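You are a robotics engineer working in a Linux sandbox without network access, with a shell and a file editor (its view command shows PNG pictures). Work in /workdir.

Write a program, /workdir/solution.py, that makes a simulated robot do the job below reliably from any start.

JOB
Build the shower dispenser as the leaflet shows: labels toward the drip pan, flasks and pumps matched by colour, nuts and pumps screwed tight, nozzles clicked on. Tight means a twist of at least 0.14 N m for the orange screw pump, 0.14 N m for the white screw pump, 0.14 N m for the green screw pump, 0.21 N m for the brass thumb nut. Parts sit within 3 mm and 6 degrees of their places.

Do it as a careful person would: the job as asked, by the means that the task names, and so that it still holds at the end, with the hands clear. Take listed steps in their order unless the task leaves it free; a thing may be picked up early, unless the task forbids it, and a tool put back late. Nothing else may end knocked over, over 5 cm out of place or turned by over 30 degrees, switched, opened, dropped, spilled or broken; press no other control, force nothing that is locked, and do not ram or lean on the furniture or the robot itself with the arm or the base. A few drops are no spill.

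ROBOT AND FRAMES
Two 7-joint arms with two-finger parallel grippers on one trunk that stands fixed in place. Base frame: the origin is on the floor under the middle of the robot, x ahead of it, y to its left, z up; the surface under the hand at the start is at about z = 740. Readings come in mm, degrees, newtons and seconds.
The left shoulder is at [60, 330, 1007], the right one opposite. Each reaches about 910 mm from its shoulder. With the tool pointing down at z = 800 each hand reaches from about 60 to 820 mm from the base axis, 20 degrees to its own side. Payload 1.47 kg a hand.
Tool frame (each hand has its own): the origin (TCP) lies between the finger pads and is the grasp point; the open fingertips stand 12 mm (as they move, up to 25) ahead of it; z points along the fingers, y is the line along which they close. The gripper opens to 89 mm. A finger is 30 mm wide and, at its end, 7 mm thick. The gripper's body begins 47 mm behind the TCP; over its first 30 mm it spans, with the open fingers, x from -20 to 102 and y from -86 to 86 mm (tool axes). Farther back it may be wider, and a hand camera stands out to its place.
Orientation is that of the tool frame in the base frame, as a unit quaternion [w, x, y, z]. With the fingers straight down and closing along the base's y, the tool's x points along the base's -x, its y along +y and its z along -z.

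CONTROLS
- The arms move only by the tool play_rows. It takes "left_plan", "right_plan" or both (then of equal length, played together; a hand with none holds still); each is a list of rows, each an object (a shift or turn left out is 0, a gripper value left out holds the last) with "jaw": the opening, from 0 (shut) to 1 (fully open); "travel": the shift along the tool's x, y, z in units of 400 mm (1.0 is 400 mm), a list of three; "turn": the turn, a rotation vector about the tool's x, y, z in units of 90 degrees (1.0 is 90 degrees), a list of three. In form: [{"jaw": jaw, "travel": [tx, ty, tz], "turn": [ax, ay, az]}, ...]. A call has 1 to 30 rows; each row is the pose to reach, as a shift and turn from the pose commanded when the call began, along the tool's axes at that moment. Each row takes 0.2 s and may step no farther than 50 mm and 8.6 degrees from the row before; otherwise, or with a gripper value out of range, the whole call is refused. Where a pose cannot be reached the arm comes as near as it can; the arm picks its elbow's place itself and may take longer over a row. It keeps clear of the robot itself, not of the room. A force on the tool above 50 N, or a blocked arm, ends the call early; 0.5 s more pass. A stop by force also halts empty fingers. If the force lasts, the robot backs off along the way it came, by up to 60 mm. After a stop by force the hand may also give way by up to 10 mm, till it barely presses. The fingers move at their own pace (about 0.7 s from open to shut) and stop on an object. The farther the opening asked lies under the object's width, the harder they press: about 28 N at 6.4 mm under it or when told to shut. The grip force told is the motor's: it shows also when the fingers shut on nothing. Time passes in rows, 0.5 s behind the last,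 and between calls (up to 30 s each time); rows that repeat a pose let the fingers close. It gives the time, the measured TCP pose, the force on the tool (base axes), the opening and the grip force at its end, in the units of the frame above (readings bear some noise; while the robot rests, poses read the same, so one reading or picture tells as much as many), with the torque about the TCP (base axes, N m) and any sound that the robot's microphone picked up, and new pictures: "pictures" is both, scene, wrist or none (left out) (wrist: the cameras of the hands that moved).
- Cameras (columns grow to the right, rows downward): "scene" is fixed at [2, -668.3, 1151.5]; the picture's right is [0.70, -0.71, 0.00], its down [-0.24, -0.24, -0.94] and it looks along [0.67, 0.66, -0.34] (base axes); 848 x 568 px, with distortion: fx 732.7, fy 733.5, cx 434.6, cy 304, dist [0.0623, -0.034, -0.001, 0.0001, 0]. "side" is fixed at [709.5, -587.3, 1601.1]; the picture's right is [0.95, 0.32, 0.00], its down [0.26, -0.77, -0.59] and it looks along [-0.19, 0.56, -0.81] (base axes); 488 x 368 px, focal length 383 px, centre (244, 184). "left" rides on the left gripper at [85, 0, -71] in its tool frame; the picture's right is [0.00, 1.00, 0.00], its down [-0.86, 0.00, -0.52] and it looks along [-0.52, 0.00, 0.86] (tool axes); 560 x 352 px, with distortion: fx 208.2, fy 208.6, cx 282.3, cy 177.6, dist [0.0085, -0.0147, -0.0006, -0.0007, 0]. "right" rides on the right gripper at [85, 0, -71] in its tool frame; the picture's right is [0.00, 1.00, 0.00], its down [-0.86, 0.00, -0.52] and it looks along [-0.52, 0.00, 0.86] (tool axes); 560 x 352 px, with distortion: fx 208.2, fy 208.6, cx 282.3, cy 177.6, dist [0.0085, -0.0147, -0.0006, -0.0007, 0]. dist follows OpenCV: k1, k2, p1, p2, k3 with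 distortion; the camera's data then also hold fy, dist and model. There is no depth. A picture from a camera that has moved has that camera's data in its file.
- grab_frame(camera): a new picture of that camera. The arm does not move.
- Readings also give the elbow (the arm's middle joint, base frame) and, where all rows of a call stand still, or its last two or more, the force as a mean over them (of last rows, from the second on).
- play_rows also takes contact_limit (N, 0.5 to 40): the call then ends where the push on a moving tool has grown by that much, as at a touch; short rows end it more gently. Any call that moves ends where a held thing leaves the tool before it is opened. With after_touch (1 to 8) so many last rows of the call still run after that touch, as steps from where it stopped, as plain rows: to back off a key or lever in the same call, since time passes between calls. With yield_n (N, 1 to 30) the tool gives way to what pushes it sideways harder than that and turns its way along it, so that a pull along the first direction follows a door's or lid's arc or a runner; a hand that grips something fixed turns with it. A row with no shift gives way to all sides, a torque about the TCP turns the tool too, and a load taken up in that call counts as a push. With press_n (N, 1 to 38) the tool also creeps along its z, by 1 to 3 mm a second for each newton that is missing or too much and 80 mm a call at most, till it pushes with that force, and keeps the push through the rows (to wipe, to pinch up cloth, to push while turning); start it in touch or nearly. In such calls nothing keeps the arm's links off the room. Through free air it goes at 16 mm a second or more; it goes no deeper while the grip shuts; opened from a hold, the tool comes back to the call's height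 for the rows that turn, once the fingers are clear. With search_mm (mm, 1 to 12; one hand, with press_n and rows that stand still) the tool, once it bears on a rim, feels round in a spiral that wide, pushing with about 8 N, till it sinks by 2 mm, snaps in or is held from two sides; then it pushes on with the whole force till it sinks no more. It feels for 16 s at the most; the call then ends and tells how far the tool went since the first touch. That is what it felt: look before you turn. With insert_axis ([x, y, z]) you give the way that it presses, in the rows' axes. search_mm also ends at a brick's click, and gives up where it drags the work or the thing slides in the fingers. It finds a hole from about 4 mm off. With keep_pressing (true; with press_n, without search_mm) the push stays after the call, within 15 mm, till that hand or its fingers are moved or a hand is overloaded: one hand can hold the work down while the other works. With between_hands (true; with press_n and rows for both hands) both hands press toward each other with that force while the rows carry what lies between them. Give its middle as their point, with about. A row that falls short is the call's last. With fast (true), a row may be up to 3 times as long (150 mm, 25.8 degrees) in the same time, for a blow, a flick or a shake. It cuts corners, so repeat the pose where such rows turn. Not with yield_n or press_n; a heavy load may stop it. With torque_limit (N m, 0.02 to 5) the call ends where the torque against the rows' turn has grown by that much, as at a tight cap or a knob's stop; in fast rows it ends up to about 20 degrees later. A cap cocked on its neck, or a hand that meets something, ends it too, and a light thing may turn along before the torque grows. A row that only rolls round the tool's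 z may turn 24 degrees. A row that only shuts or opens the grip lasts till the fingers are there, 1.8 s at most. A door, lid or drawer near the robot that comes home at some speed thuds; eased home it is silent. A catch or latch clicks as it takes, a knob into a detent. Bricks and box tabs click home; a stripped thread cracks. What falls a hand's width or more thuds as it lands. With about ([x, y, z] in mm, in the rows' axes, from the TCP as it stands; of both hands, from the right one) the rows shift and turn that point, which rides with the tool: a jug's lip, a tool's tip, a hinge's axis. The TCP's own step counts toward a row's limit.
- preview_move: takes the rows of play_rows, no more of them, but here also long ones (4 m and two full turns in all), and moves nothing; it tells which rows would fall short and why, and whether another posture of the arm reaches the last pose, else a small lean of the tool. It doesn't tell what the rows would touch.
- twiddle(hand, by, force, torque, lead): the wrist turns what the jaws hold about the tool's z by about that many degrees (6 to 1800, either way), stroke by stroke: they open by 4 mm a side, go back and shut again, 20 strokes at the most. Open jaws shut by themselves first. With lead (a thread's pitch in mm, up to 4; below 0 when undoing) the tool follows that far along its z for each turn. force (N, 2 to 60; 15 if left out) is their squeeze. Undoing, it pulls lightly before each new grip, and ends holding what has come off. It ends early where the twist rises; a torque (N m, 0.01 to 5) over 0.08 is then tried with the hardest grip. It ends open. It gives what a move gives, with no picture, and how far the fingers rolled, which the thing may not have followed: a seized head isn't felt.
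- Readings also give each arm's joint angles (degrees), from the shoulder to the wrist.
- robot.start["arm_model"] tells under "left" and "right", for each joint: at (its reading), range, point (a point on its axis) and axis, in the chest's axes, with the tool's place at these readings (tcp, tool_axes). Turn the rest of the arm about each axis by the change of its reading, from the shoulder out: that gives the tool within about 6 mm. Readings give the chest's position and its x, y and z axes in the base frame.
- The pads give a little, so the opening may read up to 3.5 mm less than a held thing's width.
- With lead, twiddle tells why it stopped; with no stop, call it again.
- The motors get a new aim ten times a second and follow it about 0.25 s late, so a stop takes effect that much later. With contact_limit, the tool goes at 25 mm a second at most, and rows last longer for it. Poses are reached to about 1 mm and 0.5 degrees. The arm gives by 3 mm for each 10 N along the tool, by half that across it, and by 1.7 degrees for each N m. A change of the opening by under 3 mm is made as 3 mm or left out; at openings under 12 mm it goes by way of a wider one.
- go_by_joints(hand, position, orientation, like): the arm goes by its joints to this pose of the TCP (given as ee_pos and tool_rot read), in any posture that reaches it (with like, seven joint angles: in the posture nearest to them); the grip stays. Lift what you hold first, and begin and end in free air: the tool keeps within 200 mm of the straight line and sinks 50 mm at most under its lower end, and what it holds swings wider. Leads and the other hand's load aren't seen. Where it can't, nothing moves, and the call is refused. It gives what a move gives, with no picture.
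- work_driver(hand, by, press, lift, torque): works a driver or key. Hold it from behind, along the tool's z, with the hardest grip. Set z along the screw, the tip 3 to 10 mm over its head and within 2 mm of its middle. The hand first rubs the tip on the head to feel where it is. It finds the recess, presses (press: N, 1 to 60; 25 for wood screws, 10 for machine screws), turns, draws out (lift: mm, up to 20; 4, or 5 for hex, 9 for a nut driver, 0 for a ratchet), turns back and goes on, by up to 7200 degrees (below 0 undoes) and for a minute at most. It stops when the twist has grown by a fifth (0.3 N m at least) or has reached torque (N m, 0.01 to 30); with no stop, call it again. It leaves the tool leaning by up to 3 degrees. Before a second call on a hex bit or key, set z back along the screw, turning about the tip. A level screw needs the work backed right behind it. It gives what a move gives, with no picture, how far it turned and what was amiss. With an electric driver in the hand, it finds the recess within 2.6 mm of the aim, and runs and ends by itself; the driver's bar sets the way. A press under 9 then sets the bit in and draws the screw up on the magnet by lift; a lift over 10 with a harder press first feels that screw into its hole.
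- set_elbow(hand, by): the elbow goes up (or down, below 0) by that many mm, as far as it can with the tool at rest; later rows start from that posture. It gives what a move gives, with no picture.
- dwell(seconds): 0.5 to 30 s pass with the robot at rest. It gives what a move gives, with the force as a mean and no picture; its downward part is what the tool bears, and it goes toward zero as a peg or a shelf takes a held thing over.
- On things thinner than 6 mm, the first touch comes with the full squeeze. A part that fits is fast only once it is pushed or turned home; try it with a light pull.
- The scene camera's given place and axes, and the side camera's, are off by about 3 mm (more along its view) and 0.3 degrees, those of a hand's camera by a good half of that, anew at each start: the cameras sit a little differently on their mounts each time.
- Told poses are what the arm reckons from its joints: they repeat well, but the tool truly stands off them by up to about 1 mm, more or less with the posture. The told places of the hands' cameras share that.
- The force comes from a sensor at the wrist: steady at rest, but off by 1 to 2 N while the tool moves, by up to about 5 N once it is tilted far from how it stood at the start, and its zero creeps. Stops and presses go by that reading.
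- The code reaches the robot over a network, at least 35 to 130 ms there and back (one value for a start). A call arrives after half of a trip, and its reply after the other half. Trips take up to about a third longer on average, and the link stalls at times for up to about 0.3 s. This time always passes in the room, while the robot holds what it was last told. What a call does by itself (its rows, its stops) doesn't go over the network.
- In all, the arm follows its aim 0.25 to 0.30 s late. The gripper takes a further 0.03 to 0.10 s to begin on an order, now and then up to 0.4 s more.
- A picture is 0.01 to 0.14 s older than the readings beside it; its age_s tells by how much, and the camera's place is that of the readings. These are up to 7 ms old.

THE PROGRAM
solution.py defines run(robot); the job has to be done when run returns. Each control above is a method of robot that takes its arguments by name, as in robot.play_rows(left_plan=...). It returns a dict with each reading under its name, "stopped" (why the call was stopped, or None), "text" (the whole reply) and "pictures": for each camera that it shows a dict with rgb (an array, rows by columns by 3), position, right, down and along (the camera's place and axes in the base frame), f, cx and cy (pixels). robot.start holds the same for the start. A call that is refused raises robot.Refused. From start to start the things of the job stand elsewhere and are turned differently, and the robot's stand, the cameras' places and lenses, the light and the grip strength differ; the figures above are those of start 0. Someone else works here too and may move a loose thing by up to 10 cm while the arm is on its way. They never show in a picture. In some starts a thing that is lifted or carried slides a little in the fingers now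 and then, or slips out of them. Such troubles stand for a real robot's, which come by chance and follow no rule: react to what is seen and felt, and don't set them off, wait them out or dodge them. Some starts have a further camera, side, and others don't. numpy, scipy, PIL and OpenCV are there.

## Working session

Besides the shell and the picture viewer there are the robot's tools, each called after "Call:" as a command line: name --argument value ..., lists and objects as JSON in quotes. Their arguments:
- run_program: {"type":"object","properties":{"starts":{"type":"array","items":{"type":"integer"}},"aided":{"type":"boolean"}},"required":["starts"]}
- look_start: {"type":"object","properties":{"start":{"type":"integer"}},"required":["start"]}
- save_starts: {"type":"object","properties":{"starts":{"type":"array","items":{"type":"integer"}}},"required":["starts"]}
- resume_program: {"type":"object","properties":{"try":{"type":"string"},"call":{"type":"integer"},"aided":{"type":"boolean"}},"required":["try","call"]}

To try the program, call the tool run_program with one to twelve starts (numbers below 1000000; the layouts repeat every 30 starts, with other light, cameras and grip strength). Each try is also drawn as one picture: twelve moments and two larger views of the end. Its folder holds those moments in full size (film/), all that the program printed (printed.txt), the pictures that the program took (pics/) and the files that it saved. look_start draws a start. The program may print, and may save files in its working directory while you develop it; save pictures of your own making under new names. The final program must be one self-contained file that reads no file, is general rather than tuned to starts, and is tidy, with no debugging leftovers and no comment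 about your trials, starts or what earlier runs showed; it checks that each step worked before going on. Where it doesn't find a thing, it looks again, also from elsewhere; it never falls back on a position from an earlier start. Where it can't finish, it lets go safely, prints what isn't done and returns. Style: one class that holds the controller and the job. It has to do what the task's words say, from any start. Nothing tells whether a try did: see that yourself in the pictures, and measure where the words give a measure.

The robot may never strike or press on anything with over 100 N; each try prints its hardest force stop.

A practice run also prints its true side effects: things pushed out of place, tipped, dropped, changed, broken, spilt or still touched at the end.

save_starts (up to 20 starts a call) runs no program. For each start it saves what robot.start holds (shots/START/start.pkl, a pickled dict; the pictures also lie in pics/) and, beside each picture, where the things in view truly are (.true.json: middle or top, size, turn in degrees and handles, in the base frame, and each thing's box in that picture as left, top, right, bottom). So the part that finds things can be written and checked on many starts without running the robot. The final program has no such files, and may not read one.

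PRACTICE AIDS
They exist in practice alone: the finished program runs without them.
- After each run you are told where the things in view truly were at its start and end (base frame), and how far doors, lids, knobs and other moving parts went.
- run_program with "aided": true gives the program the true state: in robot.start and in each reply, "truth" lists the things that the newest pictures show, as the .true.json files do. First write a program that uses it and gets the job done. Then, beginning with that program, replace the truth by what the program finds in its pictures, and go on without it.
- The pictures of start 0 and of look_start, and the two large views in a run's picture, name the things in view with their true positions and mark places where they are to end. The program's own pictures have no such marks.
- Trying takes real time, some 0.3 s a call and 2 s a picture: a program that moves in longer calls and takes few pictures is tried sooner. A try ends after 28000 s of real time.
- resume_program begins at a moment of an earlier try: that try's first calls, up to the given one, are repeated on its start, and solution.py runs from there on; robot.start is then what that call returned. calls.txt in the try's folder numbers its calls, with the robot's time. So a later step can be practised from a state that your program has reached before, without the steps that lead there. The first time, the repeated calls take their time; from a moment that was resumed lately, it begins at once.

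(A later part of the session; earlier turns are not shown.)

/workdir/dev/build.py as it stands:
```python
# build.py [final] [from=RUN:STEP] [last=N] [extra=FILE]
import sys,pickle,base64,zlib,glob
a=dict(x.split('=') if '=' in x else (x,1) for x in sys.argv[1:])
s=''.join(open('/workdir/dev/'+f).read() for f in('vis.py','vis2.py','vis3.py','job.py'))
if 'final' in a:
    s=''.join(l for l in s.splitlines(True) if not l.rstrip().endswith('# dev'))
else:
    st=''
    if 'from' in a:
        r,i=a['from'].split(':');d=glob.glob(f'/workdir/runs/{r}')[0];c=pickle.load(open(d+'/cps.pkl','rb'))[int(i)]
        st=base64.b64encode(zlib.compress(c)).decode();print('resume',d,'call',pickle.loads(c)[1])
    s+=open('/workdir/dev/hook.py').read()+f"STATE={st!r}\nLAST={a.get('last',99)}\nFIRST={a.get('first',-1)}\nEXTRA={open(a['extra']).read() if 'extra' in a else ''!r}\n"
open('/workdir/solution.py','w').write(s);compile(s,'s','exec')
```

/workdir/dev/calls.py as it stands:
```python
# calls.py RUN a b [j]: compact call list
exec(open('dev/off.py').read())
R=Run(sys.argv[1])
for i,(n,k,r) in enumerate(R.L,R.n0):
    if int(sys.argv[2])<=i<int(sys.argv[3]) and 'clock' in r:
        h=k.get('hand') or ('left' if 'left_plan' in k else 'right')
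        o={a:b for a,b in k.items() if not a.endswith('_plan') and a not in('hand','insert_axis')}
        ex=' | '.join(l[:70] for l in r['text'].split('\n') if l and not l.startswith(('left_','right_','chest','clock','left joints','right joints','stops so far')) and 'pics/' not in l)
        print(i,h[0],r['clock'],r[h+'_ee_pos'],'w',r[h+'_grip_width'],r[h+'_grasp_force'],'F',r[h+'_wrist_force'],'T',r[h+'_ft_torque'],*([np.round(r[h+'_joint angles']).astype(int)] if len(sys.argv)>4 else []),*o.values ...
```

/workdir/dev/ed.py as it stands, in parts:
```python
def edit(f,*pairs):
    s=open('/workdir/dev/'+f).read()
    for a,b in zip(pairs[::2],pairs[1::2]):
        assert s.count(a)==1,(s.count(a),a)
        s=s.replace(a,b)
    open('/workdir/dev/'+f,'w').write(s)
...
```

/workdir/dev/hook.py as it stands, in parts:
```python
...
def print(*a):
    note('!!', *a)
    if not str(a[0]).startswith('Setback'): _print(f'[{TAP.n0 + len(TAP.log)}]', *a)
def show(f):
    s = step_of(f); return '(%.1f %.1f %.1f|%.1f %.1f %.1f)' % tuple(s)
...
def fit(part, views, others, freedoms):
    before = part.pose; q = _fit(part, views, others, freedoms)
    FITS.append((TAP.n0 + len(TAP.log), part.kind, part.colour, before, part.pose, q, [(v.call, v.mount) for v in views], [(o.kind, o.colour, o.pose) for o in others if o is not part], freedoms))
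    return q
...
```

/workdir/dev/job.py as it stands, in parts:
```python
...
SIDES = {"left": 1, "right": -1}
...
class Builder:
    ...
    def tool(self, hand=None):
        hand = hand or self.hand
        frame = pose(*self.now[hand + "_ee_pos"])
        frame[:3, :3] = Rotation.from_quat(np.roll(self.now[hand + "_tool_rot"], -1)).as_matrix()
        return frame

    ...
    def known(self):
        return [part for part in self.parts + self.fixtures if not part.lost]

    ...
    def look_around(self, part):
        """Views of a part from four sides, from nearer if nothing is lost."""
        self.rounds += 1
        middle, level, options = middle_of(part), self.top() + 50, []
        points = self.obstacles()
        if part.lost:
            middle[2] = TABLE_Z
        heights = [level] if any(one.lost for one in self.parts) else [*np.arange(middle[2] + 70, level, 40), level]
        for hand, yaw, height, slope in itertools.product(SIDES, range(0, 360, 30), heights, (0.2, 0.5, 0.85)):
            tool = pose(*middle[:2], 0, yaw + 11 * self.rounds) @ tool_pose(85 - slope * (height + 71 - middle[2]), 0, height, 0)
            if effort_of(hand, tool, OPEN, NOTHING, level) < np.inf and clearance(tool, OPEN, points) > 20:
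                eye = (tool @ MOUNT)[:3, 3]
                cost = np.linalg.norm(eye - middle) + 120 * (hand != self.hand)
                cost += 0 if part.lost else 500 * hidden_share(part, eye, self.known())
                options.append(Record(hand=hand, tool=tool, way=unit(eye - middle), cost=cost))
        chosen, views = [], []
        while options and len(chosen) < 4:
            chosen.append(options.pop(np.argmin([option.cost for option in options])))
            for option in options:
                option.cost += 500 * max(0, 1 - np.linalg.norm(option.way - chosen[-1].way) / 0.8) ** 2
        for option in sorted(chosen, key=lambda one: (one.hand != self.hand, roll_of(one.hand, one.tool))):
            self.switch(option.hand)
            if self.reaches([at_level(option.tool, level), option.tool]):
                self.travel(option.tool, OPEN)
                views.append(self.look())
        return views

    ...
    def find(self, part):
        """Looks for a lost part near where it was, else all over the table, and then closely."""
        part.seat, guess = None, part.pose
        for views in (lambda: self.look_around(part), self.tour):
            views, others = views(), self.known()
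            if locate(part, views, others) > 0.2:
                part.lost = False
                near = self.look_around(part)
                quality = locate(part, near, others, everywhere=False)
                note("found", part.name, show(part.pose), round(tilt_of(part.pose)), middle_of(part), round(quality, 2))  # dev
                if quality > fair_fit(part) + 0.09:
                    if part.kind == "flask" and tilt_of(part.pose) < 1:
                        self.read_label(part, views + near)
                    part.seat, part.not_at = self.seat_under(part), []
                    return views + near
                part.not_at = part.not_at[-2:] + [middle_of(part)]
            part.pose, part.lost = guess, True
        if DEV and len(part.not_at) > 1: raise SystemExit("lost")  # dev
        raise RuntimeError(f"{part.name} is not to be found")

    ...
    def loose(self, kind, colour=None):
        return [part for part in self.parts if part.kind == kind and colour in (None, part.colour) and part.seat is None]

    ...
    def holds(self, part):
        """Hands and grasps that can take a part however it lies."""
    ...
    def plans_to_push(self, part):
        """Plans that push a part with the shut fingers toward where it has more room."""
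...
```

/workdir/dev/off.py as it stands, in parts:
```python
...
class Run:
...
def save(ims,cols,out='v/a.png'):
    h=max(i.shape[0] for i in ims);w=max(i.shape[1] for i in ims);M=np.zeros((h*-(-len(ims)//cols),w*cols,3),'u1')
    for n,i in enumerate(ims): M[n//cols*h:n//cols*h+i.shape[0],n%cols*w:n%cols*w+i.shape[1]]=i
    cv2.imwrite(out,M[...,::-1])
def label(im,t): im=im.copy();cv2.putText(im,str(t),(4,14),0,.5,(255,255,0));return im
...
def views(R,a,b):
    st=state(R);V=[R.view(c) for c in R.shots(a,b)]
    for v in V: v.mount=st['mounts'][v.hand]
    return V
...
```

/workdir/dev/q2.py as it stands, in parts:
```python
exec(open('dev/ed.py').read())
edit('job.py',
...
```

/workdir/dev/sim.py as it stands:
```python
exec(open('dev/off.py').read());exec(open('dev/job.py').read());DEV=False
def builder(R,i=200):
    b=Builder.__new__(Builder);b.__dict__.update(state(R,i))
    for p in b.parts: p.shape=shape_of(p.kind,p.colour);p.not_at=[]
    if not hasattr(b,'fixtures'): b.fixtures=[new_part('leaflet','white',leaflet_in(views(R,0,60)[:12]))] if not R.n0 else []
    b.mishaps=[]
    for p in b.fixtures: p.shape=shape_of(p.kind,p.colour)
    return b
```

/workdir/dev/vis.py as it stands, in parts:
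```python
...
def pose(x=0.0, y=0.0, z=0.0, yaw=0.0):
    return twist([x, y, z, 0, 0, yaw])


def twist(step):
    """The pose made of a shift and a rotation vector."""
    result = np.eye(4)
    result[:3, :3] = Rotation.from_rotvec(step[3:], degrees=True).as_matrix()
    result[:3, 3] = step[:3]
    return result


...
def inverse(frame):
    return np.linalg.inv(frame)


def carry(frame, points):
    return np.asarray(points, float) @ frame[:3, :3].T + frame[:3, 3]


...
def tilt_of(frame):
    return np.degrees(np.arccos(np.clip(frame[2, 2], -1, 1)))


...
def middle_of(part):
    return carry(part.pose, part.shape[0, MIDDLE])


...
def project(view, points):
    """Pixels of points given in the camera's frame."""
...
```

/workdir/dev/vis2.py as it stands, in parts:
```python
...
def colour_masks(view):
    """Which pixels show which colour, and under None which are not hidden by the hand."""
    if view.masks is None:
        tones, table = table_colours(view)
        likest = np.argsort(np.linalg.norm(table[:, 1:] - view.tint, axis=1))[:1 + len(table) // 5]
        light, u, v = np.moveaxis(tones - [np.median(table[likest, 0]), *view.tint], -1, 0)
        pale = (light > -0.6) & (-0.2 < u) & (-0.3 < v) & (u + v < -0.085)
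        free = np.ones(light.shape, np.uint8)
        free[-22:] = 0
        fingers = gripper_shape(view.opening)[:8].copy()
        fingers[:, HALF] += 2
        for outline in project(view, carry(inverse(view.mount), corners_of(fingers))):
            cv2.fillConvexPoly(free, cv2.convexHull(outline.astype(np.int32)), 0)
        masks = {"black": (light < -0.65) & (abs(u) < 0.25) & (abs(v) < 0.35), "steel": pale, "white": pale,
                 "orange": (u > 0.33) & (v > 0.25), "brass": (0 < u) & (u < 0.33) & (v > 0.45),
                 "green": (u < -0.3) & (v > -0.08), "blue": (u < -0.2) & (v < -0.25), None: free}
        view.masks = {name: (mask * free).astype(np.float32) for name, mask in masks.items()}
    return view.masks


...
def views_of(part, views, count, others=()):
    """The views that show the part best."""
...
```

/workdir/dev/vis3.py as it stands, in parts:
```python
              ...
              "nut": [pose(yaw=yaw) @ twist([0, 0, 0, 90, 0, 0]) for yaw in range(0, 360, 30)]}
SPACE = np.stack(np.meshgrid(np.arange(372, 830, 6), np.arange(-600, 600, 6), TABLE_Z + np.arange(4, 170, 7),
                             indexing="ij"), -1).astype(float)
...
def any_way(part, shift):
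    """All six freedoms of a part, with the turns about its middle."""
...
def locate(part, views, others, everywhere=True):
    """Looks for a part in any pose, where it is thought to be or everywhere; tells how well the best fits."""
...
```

```bash
cd /workdir && cat dev/ed.py && cat > dev/q.py <<'E'
exec(open('dev/ed.py').read())
edit('vis2.py','''        masks = {"black": (light < -0.65) & (abs(u) < 0.25) & (abs(v) < 0.35), "steel": pale, "white": pale,
''','''        dark = (light < -0.65) & (abs(u) < 0.25) & (abs(v) < 0.35) & (u + v < 0.26)
        masks = {"black": dark, "steel": pale, "white": pale,
''')
edit('vis3.py','np.arange(372, 830, 6)','np.arange(372, 880, 6)')
edit('job.py','heights, (0.2, 0.5, 0.85)):','heights, (0.2, 0.5, 0.85, 1.4)):',
'cost = np.linalg.norm(eye - middle) + 120 * (hand != self.hand)','cost = np.linalg.norm(eye - middle) + 120 * (hand != self.hand) + 300 * (slope > 1)',
'quality = locate(part, near, others, everywhere=False)','quality = locate(part, near if len(near) > 1 else views + near, others, everywhere=False)')
E
python3 dev/q.py; cat > dev/q.py <<'E'
exec(open('dev/sim.py').read())
note=lambda *a:(print(*a) if 'judge' not in a[0] else 0)
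R=Run('033_start56');b=builder(R,200);V=views(R,776,789)
p=[p for p in b.parts if p.lost][0];print(p.name,show(b.fixtures[0].pose),show(b.base.pose))
p.pose=pose(590,46,972);t=time.time();print(locate(p,V,b.known()),show(p.pose),middle_of(p),time.time()-t);p.lost=False
H=b.holds(p);print([(h.hand,round(h.effort,1),(p.pose@h.grasp)[:3,2]) for h in sorted(H,key=lambda h:h.effort)[:5]])
print(len(b.plans_to_push(p)))
R=Run('033_start58');b=builder(R,200)
p=[p for p in b.parts if p.lost][0]
print([(q.kind,q.lost,q.seat is None,middle_of(q)) for q in b.parts if q.kind=='nozzle'])
for a,c in((1120,1135),(1186,1197),(1231,1243)):
  p.pose=pose(589,-52,921);p.not_at=[];print(locate(p,views(R,a,c),b.known()),show(p.pose),middle_of(p))
for a,c in((1243,1266),(1231,1243)):
  print(locate(p,views(R,a,c),b.known(),False),show(p.pose),middle_of(p))
E
OMP_NUM_THREADS=1 timeout 550 python3 dev/q.py
```

```text
def edit(f,*pairs):
    s=open('/workdir/dev/'+f).read()
    for a,b in zip(pairs[::2],pairs[1::2]):
        assert s.count(a)==1,(s.count(a),a)
        s=s.replace(a,b)
    open('/workdir/dev/'+f,'w').write(s)
def between(f,a,b,new):
    s=open('/workdir/dev/'+f).read();assert s.count(a)==1,(s.count(a),a);i=s.index(a);j=s.index(b,i) if b else len(s)
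    open('/workdir/dev/'+f,'w').write(s[:i]+new+s[j:])
the orange pump (858.0 40.0 740.0|-2.4 45.0 5.7) (558.8 15.0 738.9|0.1 -0.2 4.0)
  spot [834.   0. 758.] 0.36
  spot [582.  84. 877.] 0.16
  spot [756.  66. 856.] 0.1
0.6540637314758172 (846.2 -3.8 756.4|-86.6 35.7 62.2) [843.52   4.75 756.77] 8.632035255432129
holds 14
[('left', np.float64(10.8), array([ 0.38, -0.69, -0.62])), ('left', np.float64(11.0), array([ 0.38, -0.69, -0.62])), ('left', np.float64(11.1), array([ 0.38, -0.69, -0.62])), ('left', np.float64(11.5), array([ 0.38, -0.69, -0.62])), ('right', np.float64(12.4), array([ 0.6 ,  0.22, -0.77]))]
pushes 16
16
[('nozzle', False, True, array([ 577.12, -146.68,  761.97])), ('nozzle', False, False, array([585.41,  32.27, 899.42])), ('nozzle', True, True, array([589.29, -52.1 , 930.3 ]))]
  spot [570. -90. 793.] 0.36
  spot [ 630. -132.  765.] 0.29
  spot [606. -66. 758.] 0.27
0.5940785827294766 (568.7 -86.9 794.1|21.4 -174.9 -0.0) [568.11 -87.01 785.12]
  spot [ 630. -132.  765.] 0.37
  spot [618. -66. 772.] 0.34
  spot [570. -90. 779.] 0.23
0.5921456471601524 (617.5 -68.7 788.3|-163.0 -25.7 -47.9) [622.05 -66.73 780.74]
  spot [582.   0. 765.] 0.35
  spot [ 624. -204.  814.] 0.34
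  spot [570. -90. 779.] 0.32
0.4520951838443103 (568.7 -88.2 766.3|0.0 0.0 -73.8) [568.7  -88.24 775.31]
0.3810087977415133 (577.5 -88.2 782.3|132.4 1.8 -121.9) [568.52 -88.3  781.56]
0.5708392169549957 (577.1 -88.3 782.4|135.6 7.6 -115.2) [568.25 -88.97 780.91]
```

```bash
cd /workdir && cat > dev/x_56.py <<'E'
robot.n0=776; b.hand='left' if robot.start['left_ee_pos'][1]<300 else 'right'; b.aim={h:b.tool(h) for h in SIDES}; b.sighted_by=None
n=b.loose('pump','orange')[0]; n.pose=pose(590,46,972); n.lost=True
globals()['ATTEMPTS']=8
E
python3 dev/build.py from=033_start56:10 last=11 extra=dev/x_56.py; sed -n 774,779p runs/033_start56/calls.txt | cut -c1-120; python3 dev/calls.py 033_start56 774 776 | cut -c1-250
```

```text
resume /workdir/runs/033_start56 call 764
774 1936.8 s play_rows
775 1943.3 s play_rows
776 1944.9 s play_rows
777 1944.9 s preview_move
778 1946.1 s play_rows
779 1947.1 s play_rows
774 r 1943.3 [609.7, -49.7, 1002.2] w 31.6 28.0 F [0.4, -0.1, -1.2] T [-0.01, 0.04, 0.02] 
775 r 1944.9 [587.4, 46.1, 1001.9] w 51.2 0.1 F [0.9, 0.1, -1.4] T [-0.04, 0.11, 0.02] heard: thud
```

Call:
resume_program --try "033_start56" --call 776

```text
start 56: the program ran to its end; ended at 2311 s after 142 calls; force stops 0; side effects: none; picture: runs/034_start56/film.png
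truly, at the start (base frame, mm): dispenser base middle [557.0, 15.0, 809.0], turned -86.0 degrees; square shampoo flask middle [677.0, 383.0, 803.0], turned -95.0 degrees; square conditioner flask middle [723.0, 231.0, 803.0], turned -81.0 degrees; square body wash flask middle [676.0, 319.0, 803.0], turned -100.0 degrees; yoke plate middle [715.0, 0.0, 759.0], turned -90.0 degrees; post sleeve middle [645.0, 188.0, 793.0], turned -114.0 degrees; post sleeve middle [581.0, 212.0, 793.0], turned -62.0 degrees; blue drip pan middle [499.0, 349.0, 750.0], turned -81.0 degrees; drip grid middle [432.0, -42.0, 755.0], turned -100.0 degrees; orange screw pump middle [670.0, -300.0, 803.0], turned -90.0 degrees; black nozzle middle [502.0, -250.0, 749.0], turned -91.0 degrees; white screw pump middle [670.0, -360.0, 803.0], turned -90.0 degrees; black nozzle middle [545.0, -315.0, 749.0], turned -72.0 degrees; green screw pump middle [670.0, -240.0, 803.0], turned -90.0 degrees; black nozzle middle [555.0, -396.0, 749.0], turned -97.0 degrees; brass thumb nut middle [463.0, -194.0, 750.0], turned -80.0 degrees
truly, at the end (base frame, mm): dispenser base middle [557.0, 15.0, 809.0], turned -86.0 degrees; square shampoo flask middle [581.0, 85.0, 815.0], turned -85.0 degrees; square conditioner flask middle [587.0, 17.0, 815.0], turned -86.0 degrees; square body wash flask middle [591.0, -51.0, 816.0], turned -86.0 degrees; yoke plate middle [587.0, 18.0, 861.0], turned -86.0 degrees; post sleeve middle [577.0, 139.0, 805.0], turned -49.0 degrees; post sleeve middle [594.0, -105.0, 805.0], turned -13.0 degrees; blue drip pan middle [524.0, 14.0, 762.0], turned -86.0 degrees; drip grid middle [524.0, 14.0, 771.0], turned -86.0 degrees; orange screw pump middle [581.0,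 85.0, 848.0], turned -85.0 degrees; black nozzle middle [502.0, -250.0, 749.0], turned -91.0 degrees; white screw pump middle [670.0, -360.0, 803.0], turned -90.0 degrees; black nozzle middle [545.0, -315.0, 749.0], turned -72.0 degrees; green screw pump middle [670.0, -240.0, 803.0], turned -90.0 degrees; black nozzle middle [555.0, -396.0, 749.0], turned -97.0 degrees; brass thumb nut middle [578.0, 139.0, 874.0], turned 178.0 degrees
```

```bash
cd /workdir && grep -v judge runs/034_start56/notes.txt | cut -c1-170 | head -60; cat > dev/x_58.py <<'E'
robot.n0=1120; b.hand='left' if robot.start['left_ee_pos'][1]<300 else 'right'; b.aim={h:b.tool(h) for h in SIDES}; b.sighted_by=None
n=max(b.loose('nozzle'),key=lambda p:abs(middle_of(p)[1]+146)+abs(middle_of(p)[0]-577)); n.pose=pose(589,-52,921); n.lost=True
globals()['ATTEMPTS']=12
E
python3 dev/build.py from=033_start58:14 extra=dev/x_58.py;  awk -F'[][]' '$2>=1001 && $2<=1120' runs/033_start58/notes.txt | grep -v judge | cut -c1-150 | head -60
```

```text
[776] == step 10 pump orange t=1944.9 cpu=1
[788]   spot [834.   6. 758.] 0.36
[788]   spot [582.  84. 877.] 0.18
[788]   spot [750.  72. 863.] 0.09
[807] found the orange pump (847.5 -4.7 754.6|20.8 -119.0 -123.0) 89 [845.17   4.02 754.77] 0.71
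[807]  see pump 4 (0.1 0.0 -0.2|-0.1 1.0 0.0) q0.59 s0.89
[807] holds 8
[808] preview left hand would fall short: row 1, 2, 3 (row 1: the arm is stretched; short by 15.0 mm and 7.0 degrees; another posture of the arm reaches the last po
[808] holds 8
[811] plan ('right', np.float64(2.0), np.float64(1.0), np.float64(-3.0), np.float64(55.0), np.float64(-0.0), np.float64(52.0)) 33.3
[811] lay (489.0 325.0 756.0|72.7 -67.0 -72.7) 90 tilts 40 40
[813]  see pump 1 (1.5 0.1 1.4|0.0 -0.4 -0.0) q0.72 s1.00
[815]  see pump 1 (0.5 0.0 0.0|-0.0 0.3 0.0) q0.67 s0.89
[817]  grip 17.2 (-0.0 -0.4 0.4|-0.2 0.1 -0.3)
[819]  convey [ 30  30  63  94 123 123 123 123]
[822]  slide [0.  0.1 0.3] 0.81 0.81
[831] short (368.6 241.0 933.1|57.1 -170.7 -0.0) (432.3 276.4 932.0|-50.0 -149.3 -11.1) [46.1, 67.8, 23.0, 21.8, 2.3, 90.7, -87.9] right hand out of reach, approached as 
[832] !! Setback: the right hand did not get where it should.
[833] preview right hand would fall short: row 1, 2 (row 1: the arm is stretched; short by 20.0 mm and 15.0 degrees; another posture of the arm reaches the last pos
[845]   spot [480. 324. 744.] 0.56
[865] found the orange pump (490.5 326.1 756.2|-60.5 -71.2 62.0) 87 [481.51 326.23 756.6 ] 0.6
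[865]  see pump 4 (-0.0 -0.0 -0.0|0.0 -0.0 0.0) q0.60 s0.90
[865] holds 457
[866] preview left hand would fall short: row 9, 10, 11, 12, 13 (row 9: joint 1, 5 at its end (1 is at the shoulder); short by 4.0 mm and 2.0 degrees; another postu
[867] plan ('left', np.float64(1.0), np.float64(-0.0), np.float64(-4.0), np.float64(31.0), np.float64(22.0), np.float64(51.0)) 12.2
[873]  see base 2 (-0.6 0.5 0.0|0.0 -0.0 0.0) q0.85 s0.86
[876]  see pump 1 (-0.4 -0.0 0.6|0.1 -0.4 0.0) q0.70 s0.91
[878]  see pump 1 (0.5 0.1 -0.1|-0.1 0.3 -0.0) q0.69 s0.87
[880]  grip 31.6 (-0.2 -0.2 0.6|-0.0 -0.1 -0.2)
[882]  convey [-39 -36 -24  37  72  79  79  86 106 133 154 159]
[885]  slide [-0.   0.2  0. ] 0.68 0.67
[889]  slide [0.1 0.1 0.2] 0.27 0.26
[889]  lower [-0.3  0.3 13.4  0.1 -0.2  0.3] [-0.1, 0.0, 0.4]
[894]  slide [-0.1  0.2  0.2] 0.28 0.28
[894]  lower [-0.4  0.9  7.2  0.1 -0.1 -0.3] [0.2, -0.3, 1.0]
[896] unfold [-67.5, -62.4, 90.5, 141.6, -24.2, -19.8, -91.6]
[899] unfolded [-14.3, -24.9, 2.2, 119.1, 0.8, 86.0, -152.4] 
[900] plan ('left', 0, 150) 3.8
[902]  see pump 1 (-0.8 0.1 -0.0|-0.0 -0.0 -0.0) q0.82 s0.95
[904]  see pump 1 (0.3 -0.1 0.0|-0.0 -0.0 -0.0) q0.83 s0.95
[906]  grip 31.6 (0.4 -0.1 0.0|-0.2 -0.0 -0.3)
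[907]  screw 677.0 1 [-0.7  0.1  1.1]  None
[909]  screw 2.0 2 [ 0.4 -0.3  1.2]  None
[918]  see base 2 (-0.1 0.4 -0.1|0.0 -0.0 -0.0) q0.80 s0.80
[918]  see pump 3 (0.2 0.4 0.2|-0.3 -0.5 -0.0) q0.79 s0.96
resume /workdir/runs/033_start58 call 1108
[1001] DROP the nozzle (581.7 -109.9 920.6|-0.0 -0.1 -1.0)
[1001] !! Setback: test drop of nozzle.
[1013]   spot [ 678. -360.  744.] 0.67
[1013]   spot [ 684. -264.  744.] 0.63
[1013]   spot [ 678. -306.  744.] 0.6
[1045]   spot [ 678. -354.  744.] 0.65
[1045]   spot [ 678. -312.  751.] 0.63
[1045]   spot [ 576. -144.  765.] 0.6
[1066] found the nozzle (577.2 -146.7 753.0|0.0 0.0 -10.7) 0 [ 577.21 -146.68  761.97] 0.85
[1066]  see nozzle 4 (-0.1 -0.0 0.0|0.0 0.0 0.0) q0.87 s0.99
[1067] plan ('right', 0, 180) 7.4
[1073]  see base 2 (0.0 -0.0 -0.0|0.0 -0.0 -0.0) q0.76 s0.68
[1076]  see nozzle 1 (-0.2 0.3 0.0|0.0 0.0 0.1) q0.91 s1.00
[1078]  see nozzle 1 (-0.1 -0.5 0.0|0.0 0.0 -0.5) q0.79 s1.00
[1080]  grip 22.7 (-0.4 0.1 -0.3|-0.1 -0.1 -0.2)
[1082]  convey [ 33  38  38  72  99 149 180 181]
[1085]  slide [-0.4 -0.4  0.2] 0.60 0.54
[1089]  slide [-0.1  0.  -0.4] 0.54 0.54
[1089]  lower [ 1.1 -0.2 10.6  0.1  0.1 -0.1] [1.2, -1.6, -1.5]
[1093]  slide [-0.2  0.3 -0. ] 0.59 0.58
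[1093]  lower [ 0.2  0.3  7.7  0.2 -0.1 -0.1] [0.6, -2.2, 4.4]
[1096]  slide [-0.   0.5 -1.6] 0.59 0.56
[1096]  push 4.4
[1101] heard snap [588.8  35.2 933.5]
[1101]  press 30 1.0 True [1.8, -1.1, 0.4] True
[1108]  see base 2 (-0.1 0.1 0.1|-0.0 -0.0 0.0) q0.76 s0.61
[1108]  see nozzle 3 (0.1 0.6 1.7|-0.7 0.7 -0.5) q0.68 s1.00
[1108] == step 14 nozzle black t=2774.4 cpu=348
[1109] plan ('right', 0, 180) 4.6
[1112]  see nozzle 1 (0.3 0.2 0.0|0.0 0.0 -0.2) q0.92 s0.99
[1114]  see nozzle 1 (-0.3 -0.3 0.0|0.0 0.0 -0.5) q0.75 s1.00
[1116]  grip 22.7 (0.1 0.0 0.2|0.0 -0.2 0.1)
[1118]  convey [ 30  30  47  93 157 178]
[1120] DROP the nozzle (589.3 -52.1 921.3|0.0 -0.2 9.0)
[1120] !! Setback: test drop of nozzle.
```

Call:
resume_program --try "033_start58" --call 1120

```text
start 58: the program ran to its end; ended at 3638 s after 387 calls; force stops 0; side effects: none; picture: runs/035_start58/film.png
truly, at the start (base frame, mm): dispenser base middle [569.0, -38.0, 809.0], turned -80.0 degrees; square shampoo flask middle [581.0, 432.0, 803.0], turned -98.0 degrees; square conditioner flask middle [603.0, 153.0, 803.0], turned -99.0 degrees; square body wash flask middle [681.0, 244.0, 803.0], turned -80.0 degrees; yoke plate middle [715.0, 0.0, 759.0], turned -90.0 degrees; post sleeve middle [467.0, 198.0, 793.0], turned -109.0 degrees; post sleeve middle [588.0, 304.0, 793.0], turned -76.0 degrees; blue drip pan middle [462.0, 333.0, 750.0], turned -74.0 degrees; drip grid middle [438.0, -13.0, 755.0], turned -98.0 degrees; orange screw pump middle [670.0, -300.0, 803.0], turned -90.0 degrees; black nozzle middle [562.0, -249.0, 749.0], turned -104.0 degrees; white screw pump middle [670.0, -360.0, 803.0], turned -90.0 degrees; black nozzle middle [462.0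, -326.0, 749.0], turned -86.0 degrees; green screw pump middle [670.0, -240.0, 803.0], turned -90.0 degrees; black nozzle middle [472.0, -370.0, 749.0], turned -80.0 degrees; brass thumb nut middle [412.0, -192.0, 750.0], turned -60.0 degrees
truly, at the end (base frame, mm): dispenser base middle [567.0, -39.0, 809.0], turned -81.0 degrees; square shampoo flask middle [585.0, 33.0, 815.0], turned -81.0 degrees; square conditioner flask middle [596.0, -35.0, 815.0], turned -79.0 degrees; square body wash flask middle [607.0, -102.0, 815.0], turned -81.0 degrees; yoke plate middle [596.0, -34.0, 861.0], turned -81.0 degrees; post sleeve middle [616.0, -155.0, 805.0], turned 81.0 degrees; post sleeve middle [576.0, 86.0, 805.0], turned -22.0 degrees; blue drip pan middle [535.0, -45.0, 762.0], turned -81.0 degrees; drip grid middle [536.0, -46.0, 771.0], turned -81.0 degrees; orange screw pump middle [585.0, 33.0, 848.0], turned 52.0 degrees; black nozzle middle [563.0, -144.0, 761.0], turned -101.0 degrees; white screw pump middle [596.0, -35.0, 848.0], turned -49.0 degrees; black nozzle middle [564.0, -90.0, 793.0], turned -81.0 degrees; green screw pump middle [607.0, -102.0, 848.0], turned -136.0 degrees; black nozzle middle [571.0, 31.0, 900.0], turned -81.0 degrees; brass thumb nut middle [577.0, 86.0, 874.0], turned -45.0 degrees
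[1507] 83, in find
    if DEV and len(part.not_at) > 1: raise SystemExit("lost")  # dev
                                     ^^^^^^^^^^^^^^^^^^^^^^^^
SystemExit: lost
```

```bash
cd /workdir && grep -v judge runs/035_start58/notes.txt | cut -c1-170 | head -90
```

```text
[1120] == step 14 nozzle black t=2803.6 cpu=2
[1135]   spot [570. -90. 793.] 0.35
[1135]   spot [ 630. -132.  765.] 0.29
[1135]   spot [606. -66. 758.] 0.24
[1153] found the nozzle (562.3 -89.9 774.1|-4.8 59.7 7.8) 60 [569.98 -88.68 778.66] 0.64
[1153]  see nozzle 4 (0.2 -0.2 0.0|0.0 0.0 -0.7) q0.91 s0.96
[1153]  see nozzle 4 (0.0 0.0 0.0|0.0 0.0 -0.0) q0.60 s0.99
[1153] holds 44
[1157] plan ('left', np.float64(2.0), np.float64(0.0), np.float64(-3.0), np.float64(37.0), np.float64(-6.0), np.float64(53.0)) 22.7
[1157] lay (498.9 227.2 750.5|38.8 10.5 -145.9) 30 tilts 30 60
[1160]  see nozzle 1 (-1.1 -0.6 -1.9|0.4 0.0 -0.2) q0.98 s1.00
[1162]  see nozzle 1 (-0.2 0.1 -0.4|-0.1 -0.0 0.0) q0.85 s1.00
[1164]  grip 28.8 (1.0 -0.0 -2.9|0.1 -0.1 -0.1)
[1166] !! Setback: the nozzle did not come between the fingers.
[1184]   spot [582. -72. 821.] 0.45
[1184]   spot [600.   0. 765.] 0.33
[1184]   spot [ 612. -126.  800.] 0.24
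[1208] found the nozzle (566.7 -89.9 786.3|-0.0 -0.0 -149.9) 0 [566.72 -89.86 795.33] 0.28
[1246]   spot [594.   0. 765.] 0.39
[1246]   spot [594. -60. 800.] 0.37
[1246]   spot [582.  66. 758.] 0.17
[1263] found the nozzle (599.2 -3.3 751.6|-98.5 53.2 92.4) 95 [593.97   3.96 750.86] 0.48
[1263]  see nozzle 4 (-0.3 0.0 0.0|0.0 0.0 0.4) q0.76 s0.99
[1263]  see nozzle 4 (-0.0 -0.3 0.1|0.5 -0.0 0.0) q0.27 s0.80
[1282]  see nozzle 4 (0.0 -0.0 0.0|-0.0 -0.0 -0.0) q0.00 s0.91
[1297]   spot [612. -54. 800.] 0.38
[1297]   spot [ 624. -132.  758.] 0.37
[1297]   spot [570. -90. 793.] 0.35
[1317] found the nozzle (571.1 -97.7 778.8|-72.8 49.5 69.5) 81 [569.76 -88.89 780.12] 0.41
[1355]   spot [594.   0. 765.] 0.4
[1355]   spot [600. -60. 807.] 0.34
[1355]   spot [582.  66. 758.] 0.19
[1370] found the nozzle (597.0 0.5 768.8|169.2 43.3 1.1) 175 [597.32  -0.31 759.88] 0.47
[1370] holds 0
[1370] pushes 0
[1370] !! Setback: the nozzle is out of reach.
[1383]   spot [612. -66. 835.] 0.33
[1383]   spot [570. -84. 793.] 0.29
[1383]   spot [600.   0. 758.] 0.29
[1403] found the nozzle (571.7 -87.6 801.5|-68.6 -158.6 9.9) 170 [570.28 -88.09 792.62] 0.42
[1403]  see nozzle 4 (0.3 0.1 0.0|0.0 0.0 0.1) q0.93 s0.98
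[1403]  see nozzle 4 (0.1 -0.1 0.0|0.0 -0.0 -0.1) q0.35 s0.90
[1403] holds 180
[1408] plan ('left', np.float64(3.0), np.float64(1.0), np.float64(-3.0), np.float64(37.0), np.float64(-6.0), np.float64(54.0)) 29.2
[1408] lay (472.3 279.2 754.2|-24.8 -74.5 83.1) 70 tilts 50 50
[1411]  see nozzle 1 (2.1 -0.0 0.1|0.0 -0.0 -0.2) q0.21 s0.79
[1411] !! Setback: the nozzle is not where it was.
[1429]   spot [606.  -6. 800.] 0.39
[1429]   spot [576. -72. 800.] 0.37
[1429]   spot [588.  66. 758.] 0.3
[1451] found the nozzle (613.0 6.4 831.4|29.6 -110.4 39.0) 111 [606.98   0.46 828.21] 0.36
[1489]   spot [594. -60. 821.] 0.37
[1489]   spot [570. -96. 779.] 0.29
[1489]   spot [582.  66. 758.] 0.19
[1507] found the nozzle (568.0 -94.9 800.6|-61.5 -74.6 -56.2) 91 [565.83 -86.21 800.34] 0.31
[1507] Traceback (most recent call last):
  File "solution.py", line 1976, in run
    if not b.persist(b.install, *step): print('FAILED step', i); break
           ~~~~~~~~~^^^^^^^^^^^^^^^^^^
  File "solution.py", line 1881, in persist
    action(*details)
    ~~~~~~^^^^^^^^^^
  File "solution.py", line 1856, in install
    self.recover()
    ~~~~~~~~~~~~^^
  File "solution.py", line 1678, in recover
    views = self.find(part)
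  File "solution.py", line 1383, in find
    if DEV and len(part.not_at) > 1: raise SystemExit("lost")  # dev
                                     ^^^^^^^^^^^^^^^^^^^^^^^^
SystemExit: lost

[1507] !! 83, in find
    if DEV and len(part.not_at) > 1: raise SystemExit("lost")  # dev
                                     ^^^^^^^^^^^^^^^^^^^^^^^^
SystemExit: lost
```

```bash
cd /workdir && cat > dev/q.py <<'E'
exec(open('dev/sim.py').read())
R=Run('035_start58');b=builder(R,200);V=views(R,1136,1210)+views(R,1404,1412)
p=[p for p in b.parts if p.lost][0];p.pose=pose(566,-89,780)
def cr(v,sc=5,r=36):
    im=cv2.resize(np.uint8((v.rgb/255.)**.6*255),None,fx=sc,fy=sc,interpolation=cv2.INTER_CUBIC);u=project(v,carry(inverse(v.tool@v.mount),middle_of(p)))*sc
    return label(cv2.getRectSubPix(im,(int(2*r*sc),int(2*r*sc)),(float(u[0]),float(u[1]))),v.call)
save([cr(v) for v in V],5)
E
OMP_NUM_THREADS=1 python3 dev/q.py
```

```text
(no output)
```

View /workdir/v/a.png

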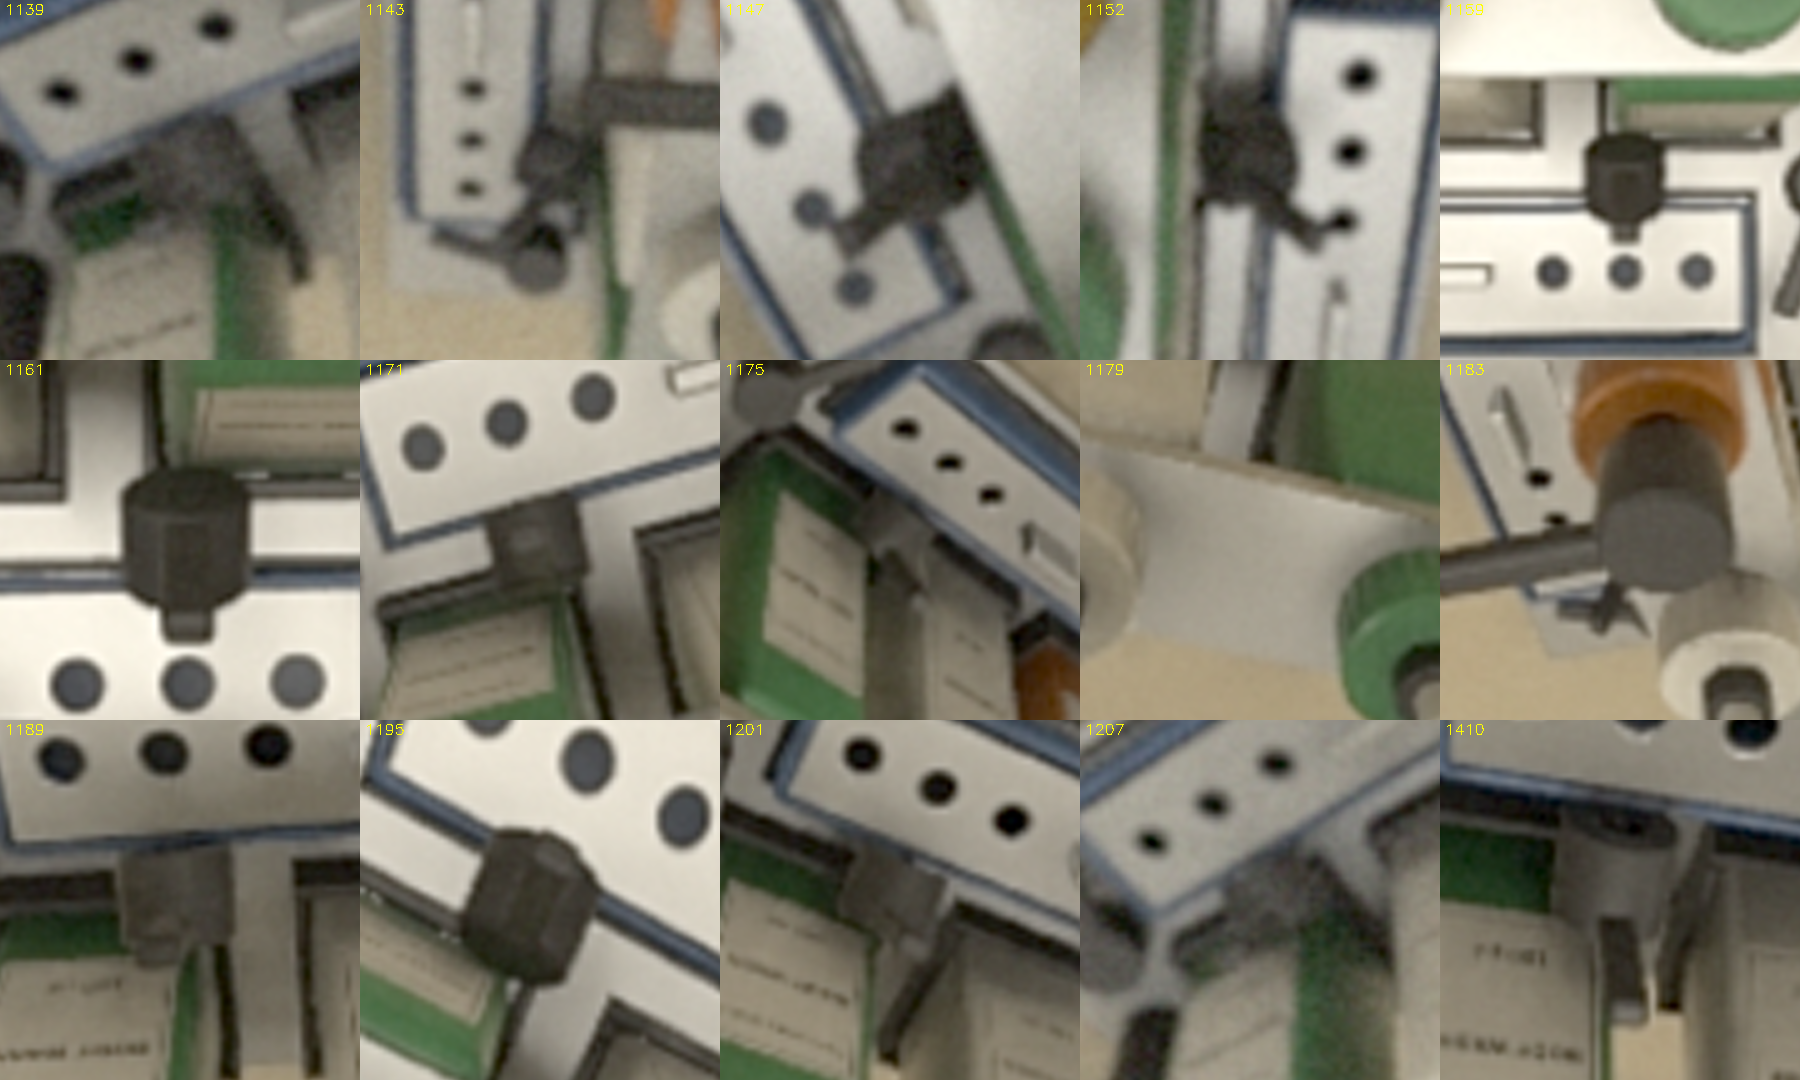

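```bash
cd /workdir && cat > dev/q.py <<'E'
exec(open('dev/sim.py').read())
R=Run('035_start58');b=builder(R,200)
p=[p for p in b.parts if p.lost][0]
for q in b.parts:
    if q is not p and q.lost: print('also lost',q.name);q.lost=False
for a,c in((1167,1184),(1184,1208),(1297,1317),(1383,1403),(1489,1507)):
  V=views(R,a,c);print('==',a,len(V))
  p.pose=pose(560,-90,778,9)@twist([0,0,0,0,85,0]);O=b.known()
  for s in(2.5,.8): q=fit(p,views_of(p,V,5,O),O,any_way(p,s))
  print('true',show(p.pose),tilt_of(p.pose),middle_of(p),q)
  if a<1200:
    p.pose=twist([562.3,-89.9,774.1,-4.8,59.7,7.8]);print(locate(p,V,O,False))
E
OMP_NUM_THREADS=1 python3 dev/q.py; python3 dev/calls.py 035_start58 1158 1166 | cut -c1-220
```

```text
== 1167 4
true (560.2 -91.8 778.1|-7.9 84.0 8.4) 84.25113124771897 [569.02 -90.16 779.03] 0.39668303946898115
  judge (563.9 -91.1 776.3|-5.0 61.5 9.7) tilt 62 q0.54 e15 s1.00
  judge (565.9 -90.2 805.5|-0.0 -0.0 -127.5) tilt 0 q0.25 e8 s0.91
  judge (566.0 -90.3 803.9|-0.0 -0.0 -130.3) tilt 0 q0.26 e10 s0.92
  judge (566.4 -90.0 800.1|-0.0 -0.0 -127.1) tilt 0 q0.32 e14 s0.94
  judge (561.8 -80.4 809.8|79.0 -64.8 76.2) tilt 92 q0.40 e12 s0.92
  judge (587.1 -66.8 821.8|20.7 -26.4 32.1) tilt 33 q0.33 e10 s0.92
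  judge (562.3 -90.7 800.9|-56.6 117.9 -20.1) tilt 129 q0.31 e9 s0.97
  judge (578.9 -88.3 785.4|150.2 13.5 -89.0) tilt 119 q0.38 e11 s0.80
  judge (579.2 -88.4 785.3|10.9 -117.9 5.4) tilt 118 q0.42 e7 s0.94
  judge (563.6 -91.1 776.7|-87.5 -7.1 -146.5) tilt 62 q0.40 e7 s0.93
0.5426362015478888
== 1184 4
true (559.6 -91.3 778.5|-3.8 82.7 8.0) 82.68033084557051 [568.42 -90.09 779.62] 0.2839758583659173
  judge (561.6 -91.1 774.7|-5.2 61.7 7.3) tilt 62 q0.34 e25 s0.99
  judge (566.7 -89.9 786.1|0.0 0.0 -78.4) tilt 0 q0.28 e20 s0.85
  judge (566.6 -89.9 779.5|0.0 0.0 -87.8) tilt 0 q0.29 e16 s0.85
  judge (566.7 -89.7 800.2|119.6 -132.9 0.4) tilt 179 q0.22 e8 s0.85
  judge (580.7 -88.9 780.2|124.8 5.7 -124.5) tilt 90 q0.27 e10 s0.98
  judge (569.6 -89.2 799.7|104.8 -128.6 -7.6) tilt 165 q0.24 e13 s0.87
  judge (576.3 -90.2 786.4|-92.2 -8.4 109.2) tilt 76 q0.20 e6 s0.89
  judge (577.2 -88.9 783.2|152.7 13.5 -90.1) tilt 119 q0.31 e20 s0.87
  judge (577.0 -88.9 783.3|7.7 -118.3 4.7) tilt 119 q0.40 e27 s0.99
  judge (561.3 -91.0 774.8|-88.6 -5.7 -149.3) tilt 61 q0.38 e26 s0.97
0.3976633448987376
== 1297 4
true (560.7 -91.3 776.8|-5.2 77.5 13.5) 77.40646915876191 [569.35 -89.45 778.77] 0.4221823820537124
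== 1383 4
true (560.3 -89.8 779.1|-5.5 84.2 6.9) 84.33860490435642 [569.21 -88.52 779.96] 0.3114453612638278
== 1489 4
true (559.5 -90.0 778.2|-0.3 84.5 6.9) 84.46528817482293 [568.41 -89.29 779.04] 0.30502195889835176
1158 l 2906.8 [521.1, -95.7, 957.5] w 88.8 0.1 F [0.3, -0.6, 0.0] T [0.03, 0.03, 0.05] 
1159 l 2907.9 [521.3, -95.6, 958.0] w 88.8 0.0 F [0.2, -0.6, 0.2] T [0.03, 0.03, 0.05] wrist 
1160 l 2912.6 [519.7, -97.1, 857.0] w 28.8 0.1 F [0.4, -0.5, 0.1] T [0.01, 0.06, 0.05] 8 
1161 l 2913.7 [519.6, -97.0, 857.2] w 28.8 0.1 F [0.4, -0.6, 0.0] T [0.03, 0.05, 0.05] wrist 
1162 l 2917.9 [553.0, -92.0, 799.9] w 28.8 0.9 F [0.5, -1.0, 0.8] T [0.01, 0.05, 0.05] 6 stopped in row 2 (left hand): the force on the tool changed by as much
1163 l 2919.0 [552.8, -91.7, 799.9] w 28.8 0.0 F [0.2, -0.5, 1.2] T [0.03, 0.07, 0.05] 4 stopped in row 1 (left hand): the force on the tool changed by as much
1164 l 2920.1 [551.8, -92.3, 800.2] w 28.8 0.1 F [0.5, -0.7, 0.4] T [0.04, 0.07, 0.06] 
1165 l 2921.2 [517.3, -96.4, 860.5] w 28.8 0.0 F [0.2, -0.6, 0.3] T [0.03, 0.04, 0.05] 
```

```bash
cd /workdir && grep "^\[1184\]\|^\[1153\]" runs/035_start58/notes.txt | cut -c1-120; grep -h "SLIP" runs/0*/notes.txt | cut -c1-200
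```

```text
[1153]   judge (567.1 -87.6 776.8|-8.7 -2.6 -164.4) tilt 6 q0.37 e16 s0.88
[1153]   judge (568.1 -88.3 779.8|0.0 0.0 -75.8) tilt 0 q0.31 e19 s0.79
[1153]   judge (568.0 -88.6 775.4|0.0 0.0 167.4) tilt 0 q0.39 e13 s0.97
[1153]   judge (576.6 -88.2 780.8|130.4 1.3 -123.1) tilt 93 q0.43 e26 s0.95
[1153]   judge (568.9 -86.9 797.0|22.9 -173.6 -0.2) tilt 175 q0.38 e17 s0.85
[1153]   judge (562.3 -89.9 774.1|-4.8 59.7 7.8) tilt 60 q0.64 e44 s0.99
[1153]   judge (569.2 -84.7 797.1|72.9 -149.0 24.6) tilt 159 q0.32 e16 s0.94
[1153]   judge (577.9 -87.4 783.2|147.3 15.5 -96.9) tilt 114 q0.42 e27 s0.76
[1153]   judge (577.7 -87.5 783.1|8.6 -119.4 4.9) tilt 120 q0.54 e28 s0.98
[1153]   judge (562.3 -89.8 774.1|-86.6 -6.4 -149.4) tilt 60 q0.57 e28 s1.00
[1153] found the nozzle (562.3 -89.9 774.1|-4.8 59.7 7.8) 60 [569.98 -88.68 778.66] 0.64
[1153]  see nozzle 4 (0.2 -0.2 0.0|0.0 0.0 -0.7) q0.91 s0.96
[1153]  see nozzle 4 (0.0 0.0 0.0|0.0 0.0 -0.0) q0.60 s0.99
[1153] holds 44
[1184]   spot [582. -72. 821.] 0.45
[1184]   spot [600.   0. 765.] 0.33
[1184]   spot [ 612. -126.  800.] 0.24
[1184]   judge (561.4 -91.4 776.8|-5.0 64.9 9.9) tilt 65 q0.42 e11 s1.00
[1184]   judge (583.9 -70.6 810.7|0.0 0.0 63.5) tilt 0 q0.37 e14 s0.80
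[1184]   judge (585.2 -69.1 808.5|0.0 0.0 64.2) tilt 0 q0.33 e10 s0.83
[1184]   judge (606.2 -6.5 771.8|0.0 0.0 9.3) tilt 0 q0.00 e2 s0.82
[1184]   judge (591.0 -65.3 815.4|114.8 24.0 -106.7) tilt 93 q0.25 e5 s0.90
[1184]   judge (589.3 -65.0 814.0|111.0 27.5 -107.0) tilt 91 q0.31 e8 s0.89
[1184]   judge (599.7 -12.1 778.3|-15.5 89.0 15.5) tilt 90 q0.00 e1 s0.88
[1184]   judge (573.3 -89.8 808.4|70.1 -15.8 -129.2) tilt 56 q0.30 e11 s0.80
[1184]   judge (572.3 -93.7 805.1|37.5 -35.0 -134.5) tilt 40 q0.21 e4 s0.92
[1184]   judge (592.7 7.8 749.9|46.2 77.5 -113.0) tilt 73 q0.00 e0 s0.97
[1184]   judge (584.0 -70.6 829.0|151.3 94.1 1.0) tilt 178 q0.37 e16 s0.87
[1184]   judge (584.3 -70.5 829.4|94.6 -152.3 3.0) tilt 178 q0.48 e14 s0.99
[1184]   judge (584.1 -70.8 811.0|-0.0 -0.0 -116.6) tilt 0 q0.53 e16 s0.99
[72] SLIP from (421.9 -6.8 740.3|0.0 0.0 -8.3) at (421.2 -5.9 889.5|-0.0 0.0 -8.4) to (421.9 -6.3 890.1|-0.0 -0.0 -8.4) stopped in row 4 (left hand): the held thing left the tool; the commanded pose i
[218] SLIP from (406.6 -6.6 740.3|0.0 0.0 -9.9) at (406.1 -5.7 875.8|-0.1 -0.1 -10.0) to (406.7 -6.3 890.1|0.1 0.0 -9.9) stopped in row 4 (left hand): the held thing left the tool; the commanded pose 
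[257] SLIP from (413.5 -9.3 740.3|0.0 0.0 -12.6) at (413.4 -9.5 875.7|-0.1 -0.1 -12.6) to (413.5 -9.6 890.1|-0.0 0.0 -12.7) stopped in row 4 (left hand): the held thing left the tool; the commanded po
[778] SLIP from (532.0 -292.2 740.1|0.0 0.0 21.8) at (581.5 -77.0 919.8|0.0 0.2 9.4) to (592.0 -32.4 920.3|0.2 -0.1 7.0) stopped in row 6 (right hand): the held thing left the tool; the commanded pose
[350] SLIP from (442.5 -350.7 739.8|0.0 0.0 0.0) at (448.3 -343.7 903.7|0.0 -0.0 1.1) to (602.3 -158.7 903.1|-0.0 -0.2 27.3) stopped in row 1 (right hand): the held thing left the tool; the commanded 
[125] SLIP from (690.7 213.1 740.3|0.0 0.0 12.1) at (630.7 105.0 899.0|0.1 -0.1 0.9) to (581.6 17.5 899.1|0.1 -0.1 -8.6) stopped in row 4 (left hand): the held thing left the tool; the commanded pose 
[580] SLIP from (569.4 -300.4 740.1|0.0 0.0 -5.2) at (568.8 -170.2 903.3|0.0 -0.2 -0.8) to (568.7 -99.4 920.4|0.1 -0.2 1.6) stopped in row 9 (right hand): the held thing left the tool; the commanded p
[1022] SLIP from (470.2 -309.7 739.9|-0.0 -0.0 -153.8) at (497.9 -250.8 803.0|-0.2 -0.0 -110.1) to (568.8 -99.2 920.5|0.1 -0.2 1.6) stopped in row 7 (right hand): the held thing left the tool; the com
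[68] SLIP from (460.3 -101.3 740.4|0.0 0.0 3.6) at (460.4 -100.7 765.4|0.2 -0.2 3.6) to (460.1 -101.0 765.7|-0.0 -0.1 3.5) stopped in row 1 (right hand): the held thing left the tool; the commanded po
[97] SLIP from (492.3 310.0 741.0|0.0 0.0 -5.7) at (497.5 261.8 887.8|-0.2 -0.2 -3.1) to (497.6 262.0 887.9|0.1 -0.3 -3.1) None
[165] SLIP from (713.4 414.4 740.0|0.0 0.0 -19.8) at (708.6 395.0 849.7|-0.2 0.3 -19.3) to (647.1 171.4 887.1|-0.0 0.0 -14.7) stopped in row 5 (left hand): the held thing left the tool; the commanded 
[822] SLIP from (449.8 -228.0 760.9|160.7 -79.1 -0.6) at (469.2 267.9 780.5|-99.7 105.4 82.1) to (469.4 267.5 760.0|-99.8 104.9 82.1) stopped in row 1 (right hand): the held thing left the tool; the c
```

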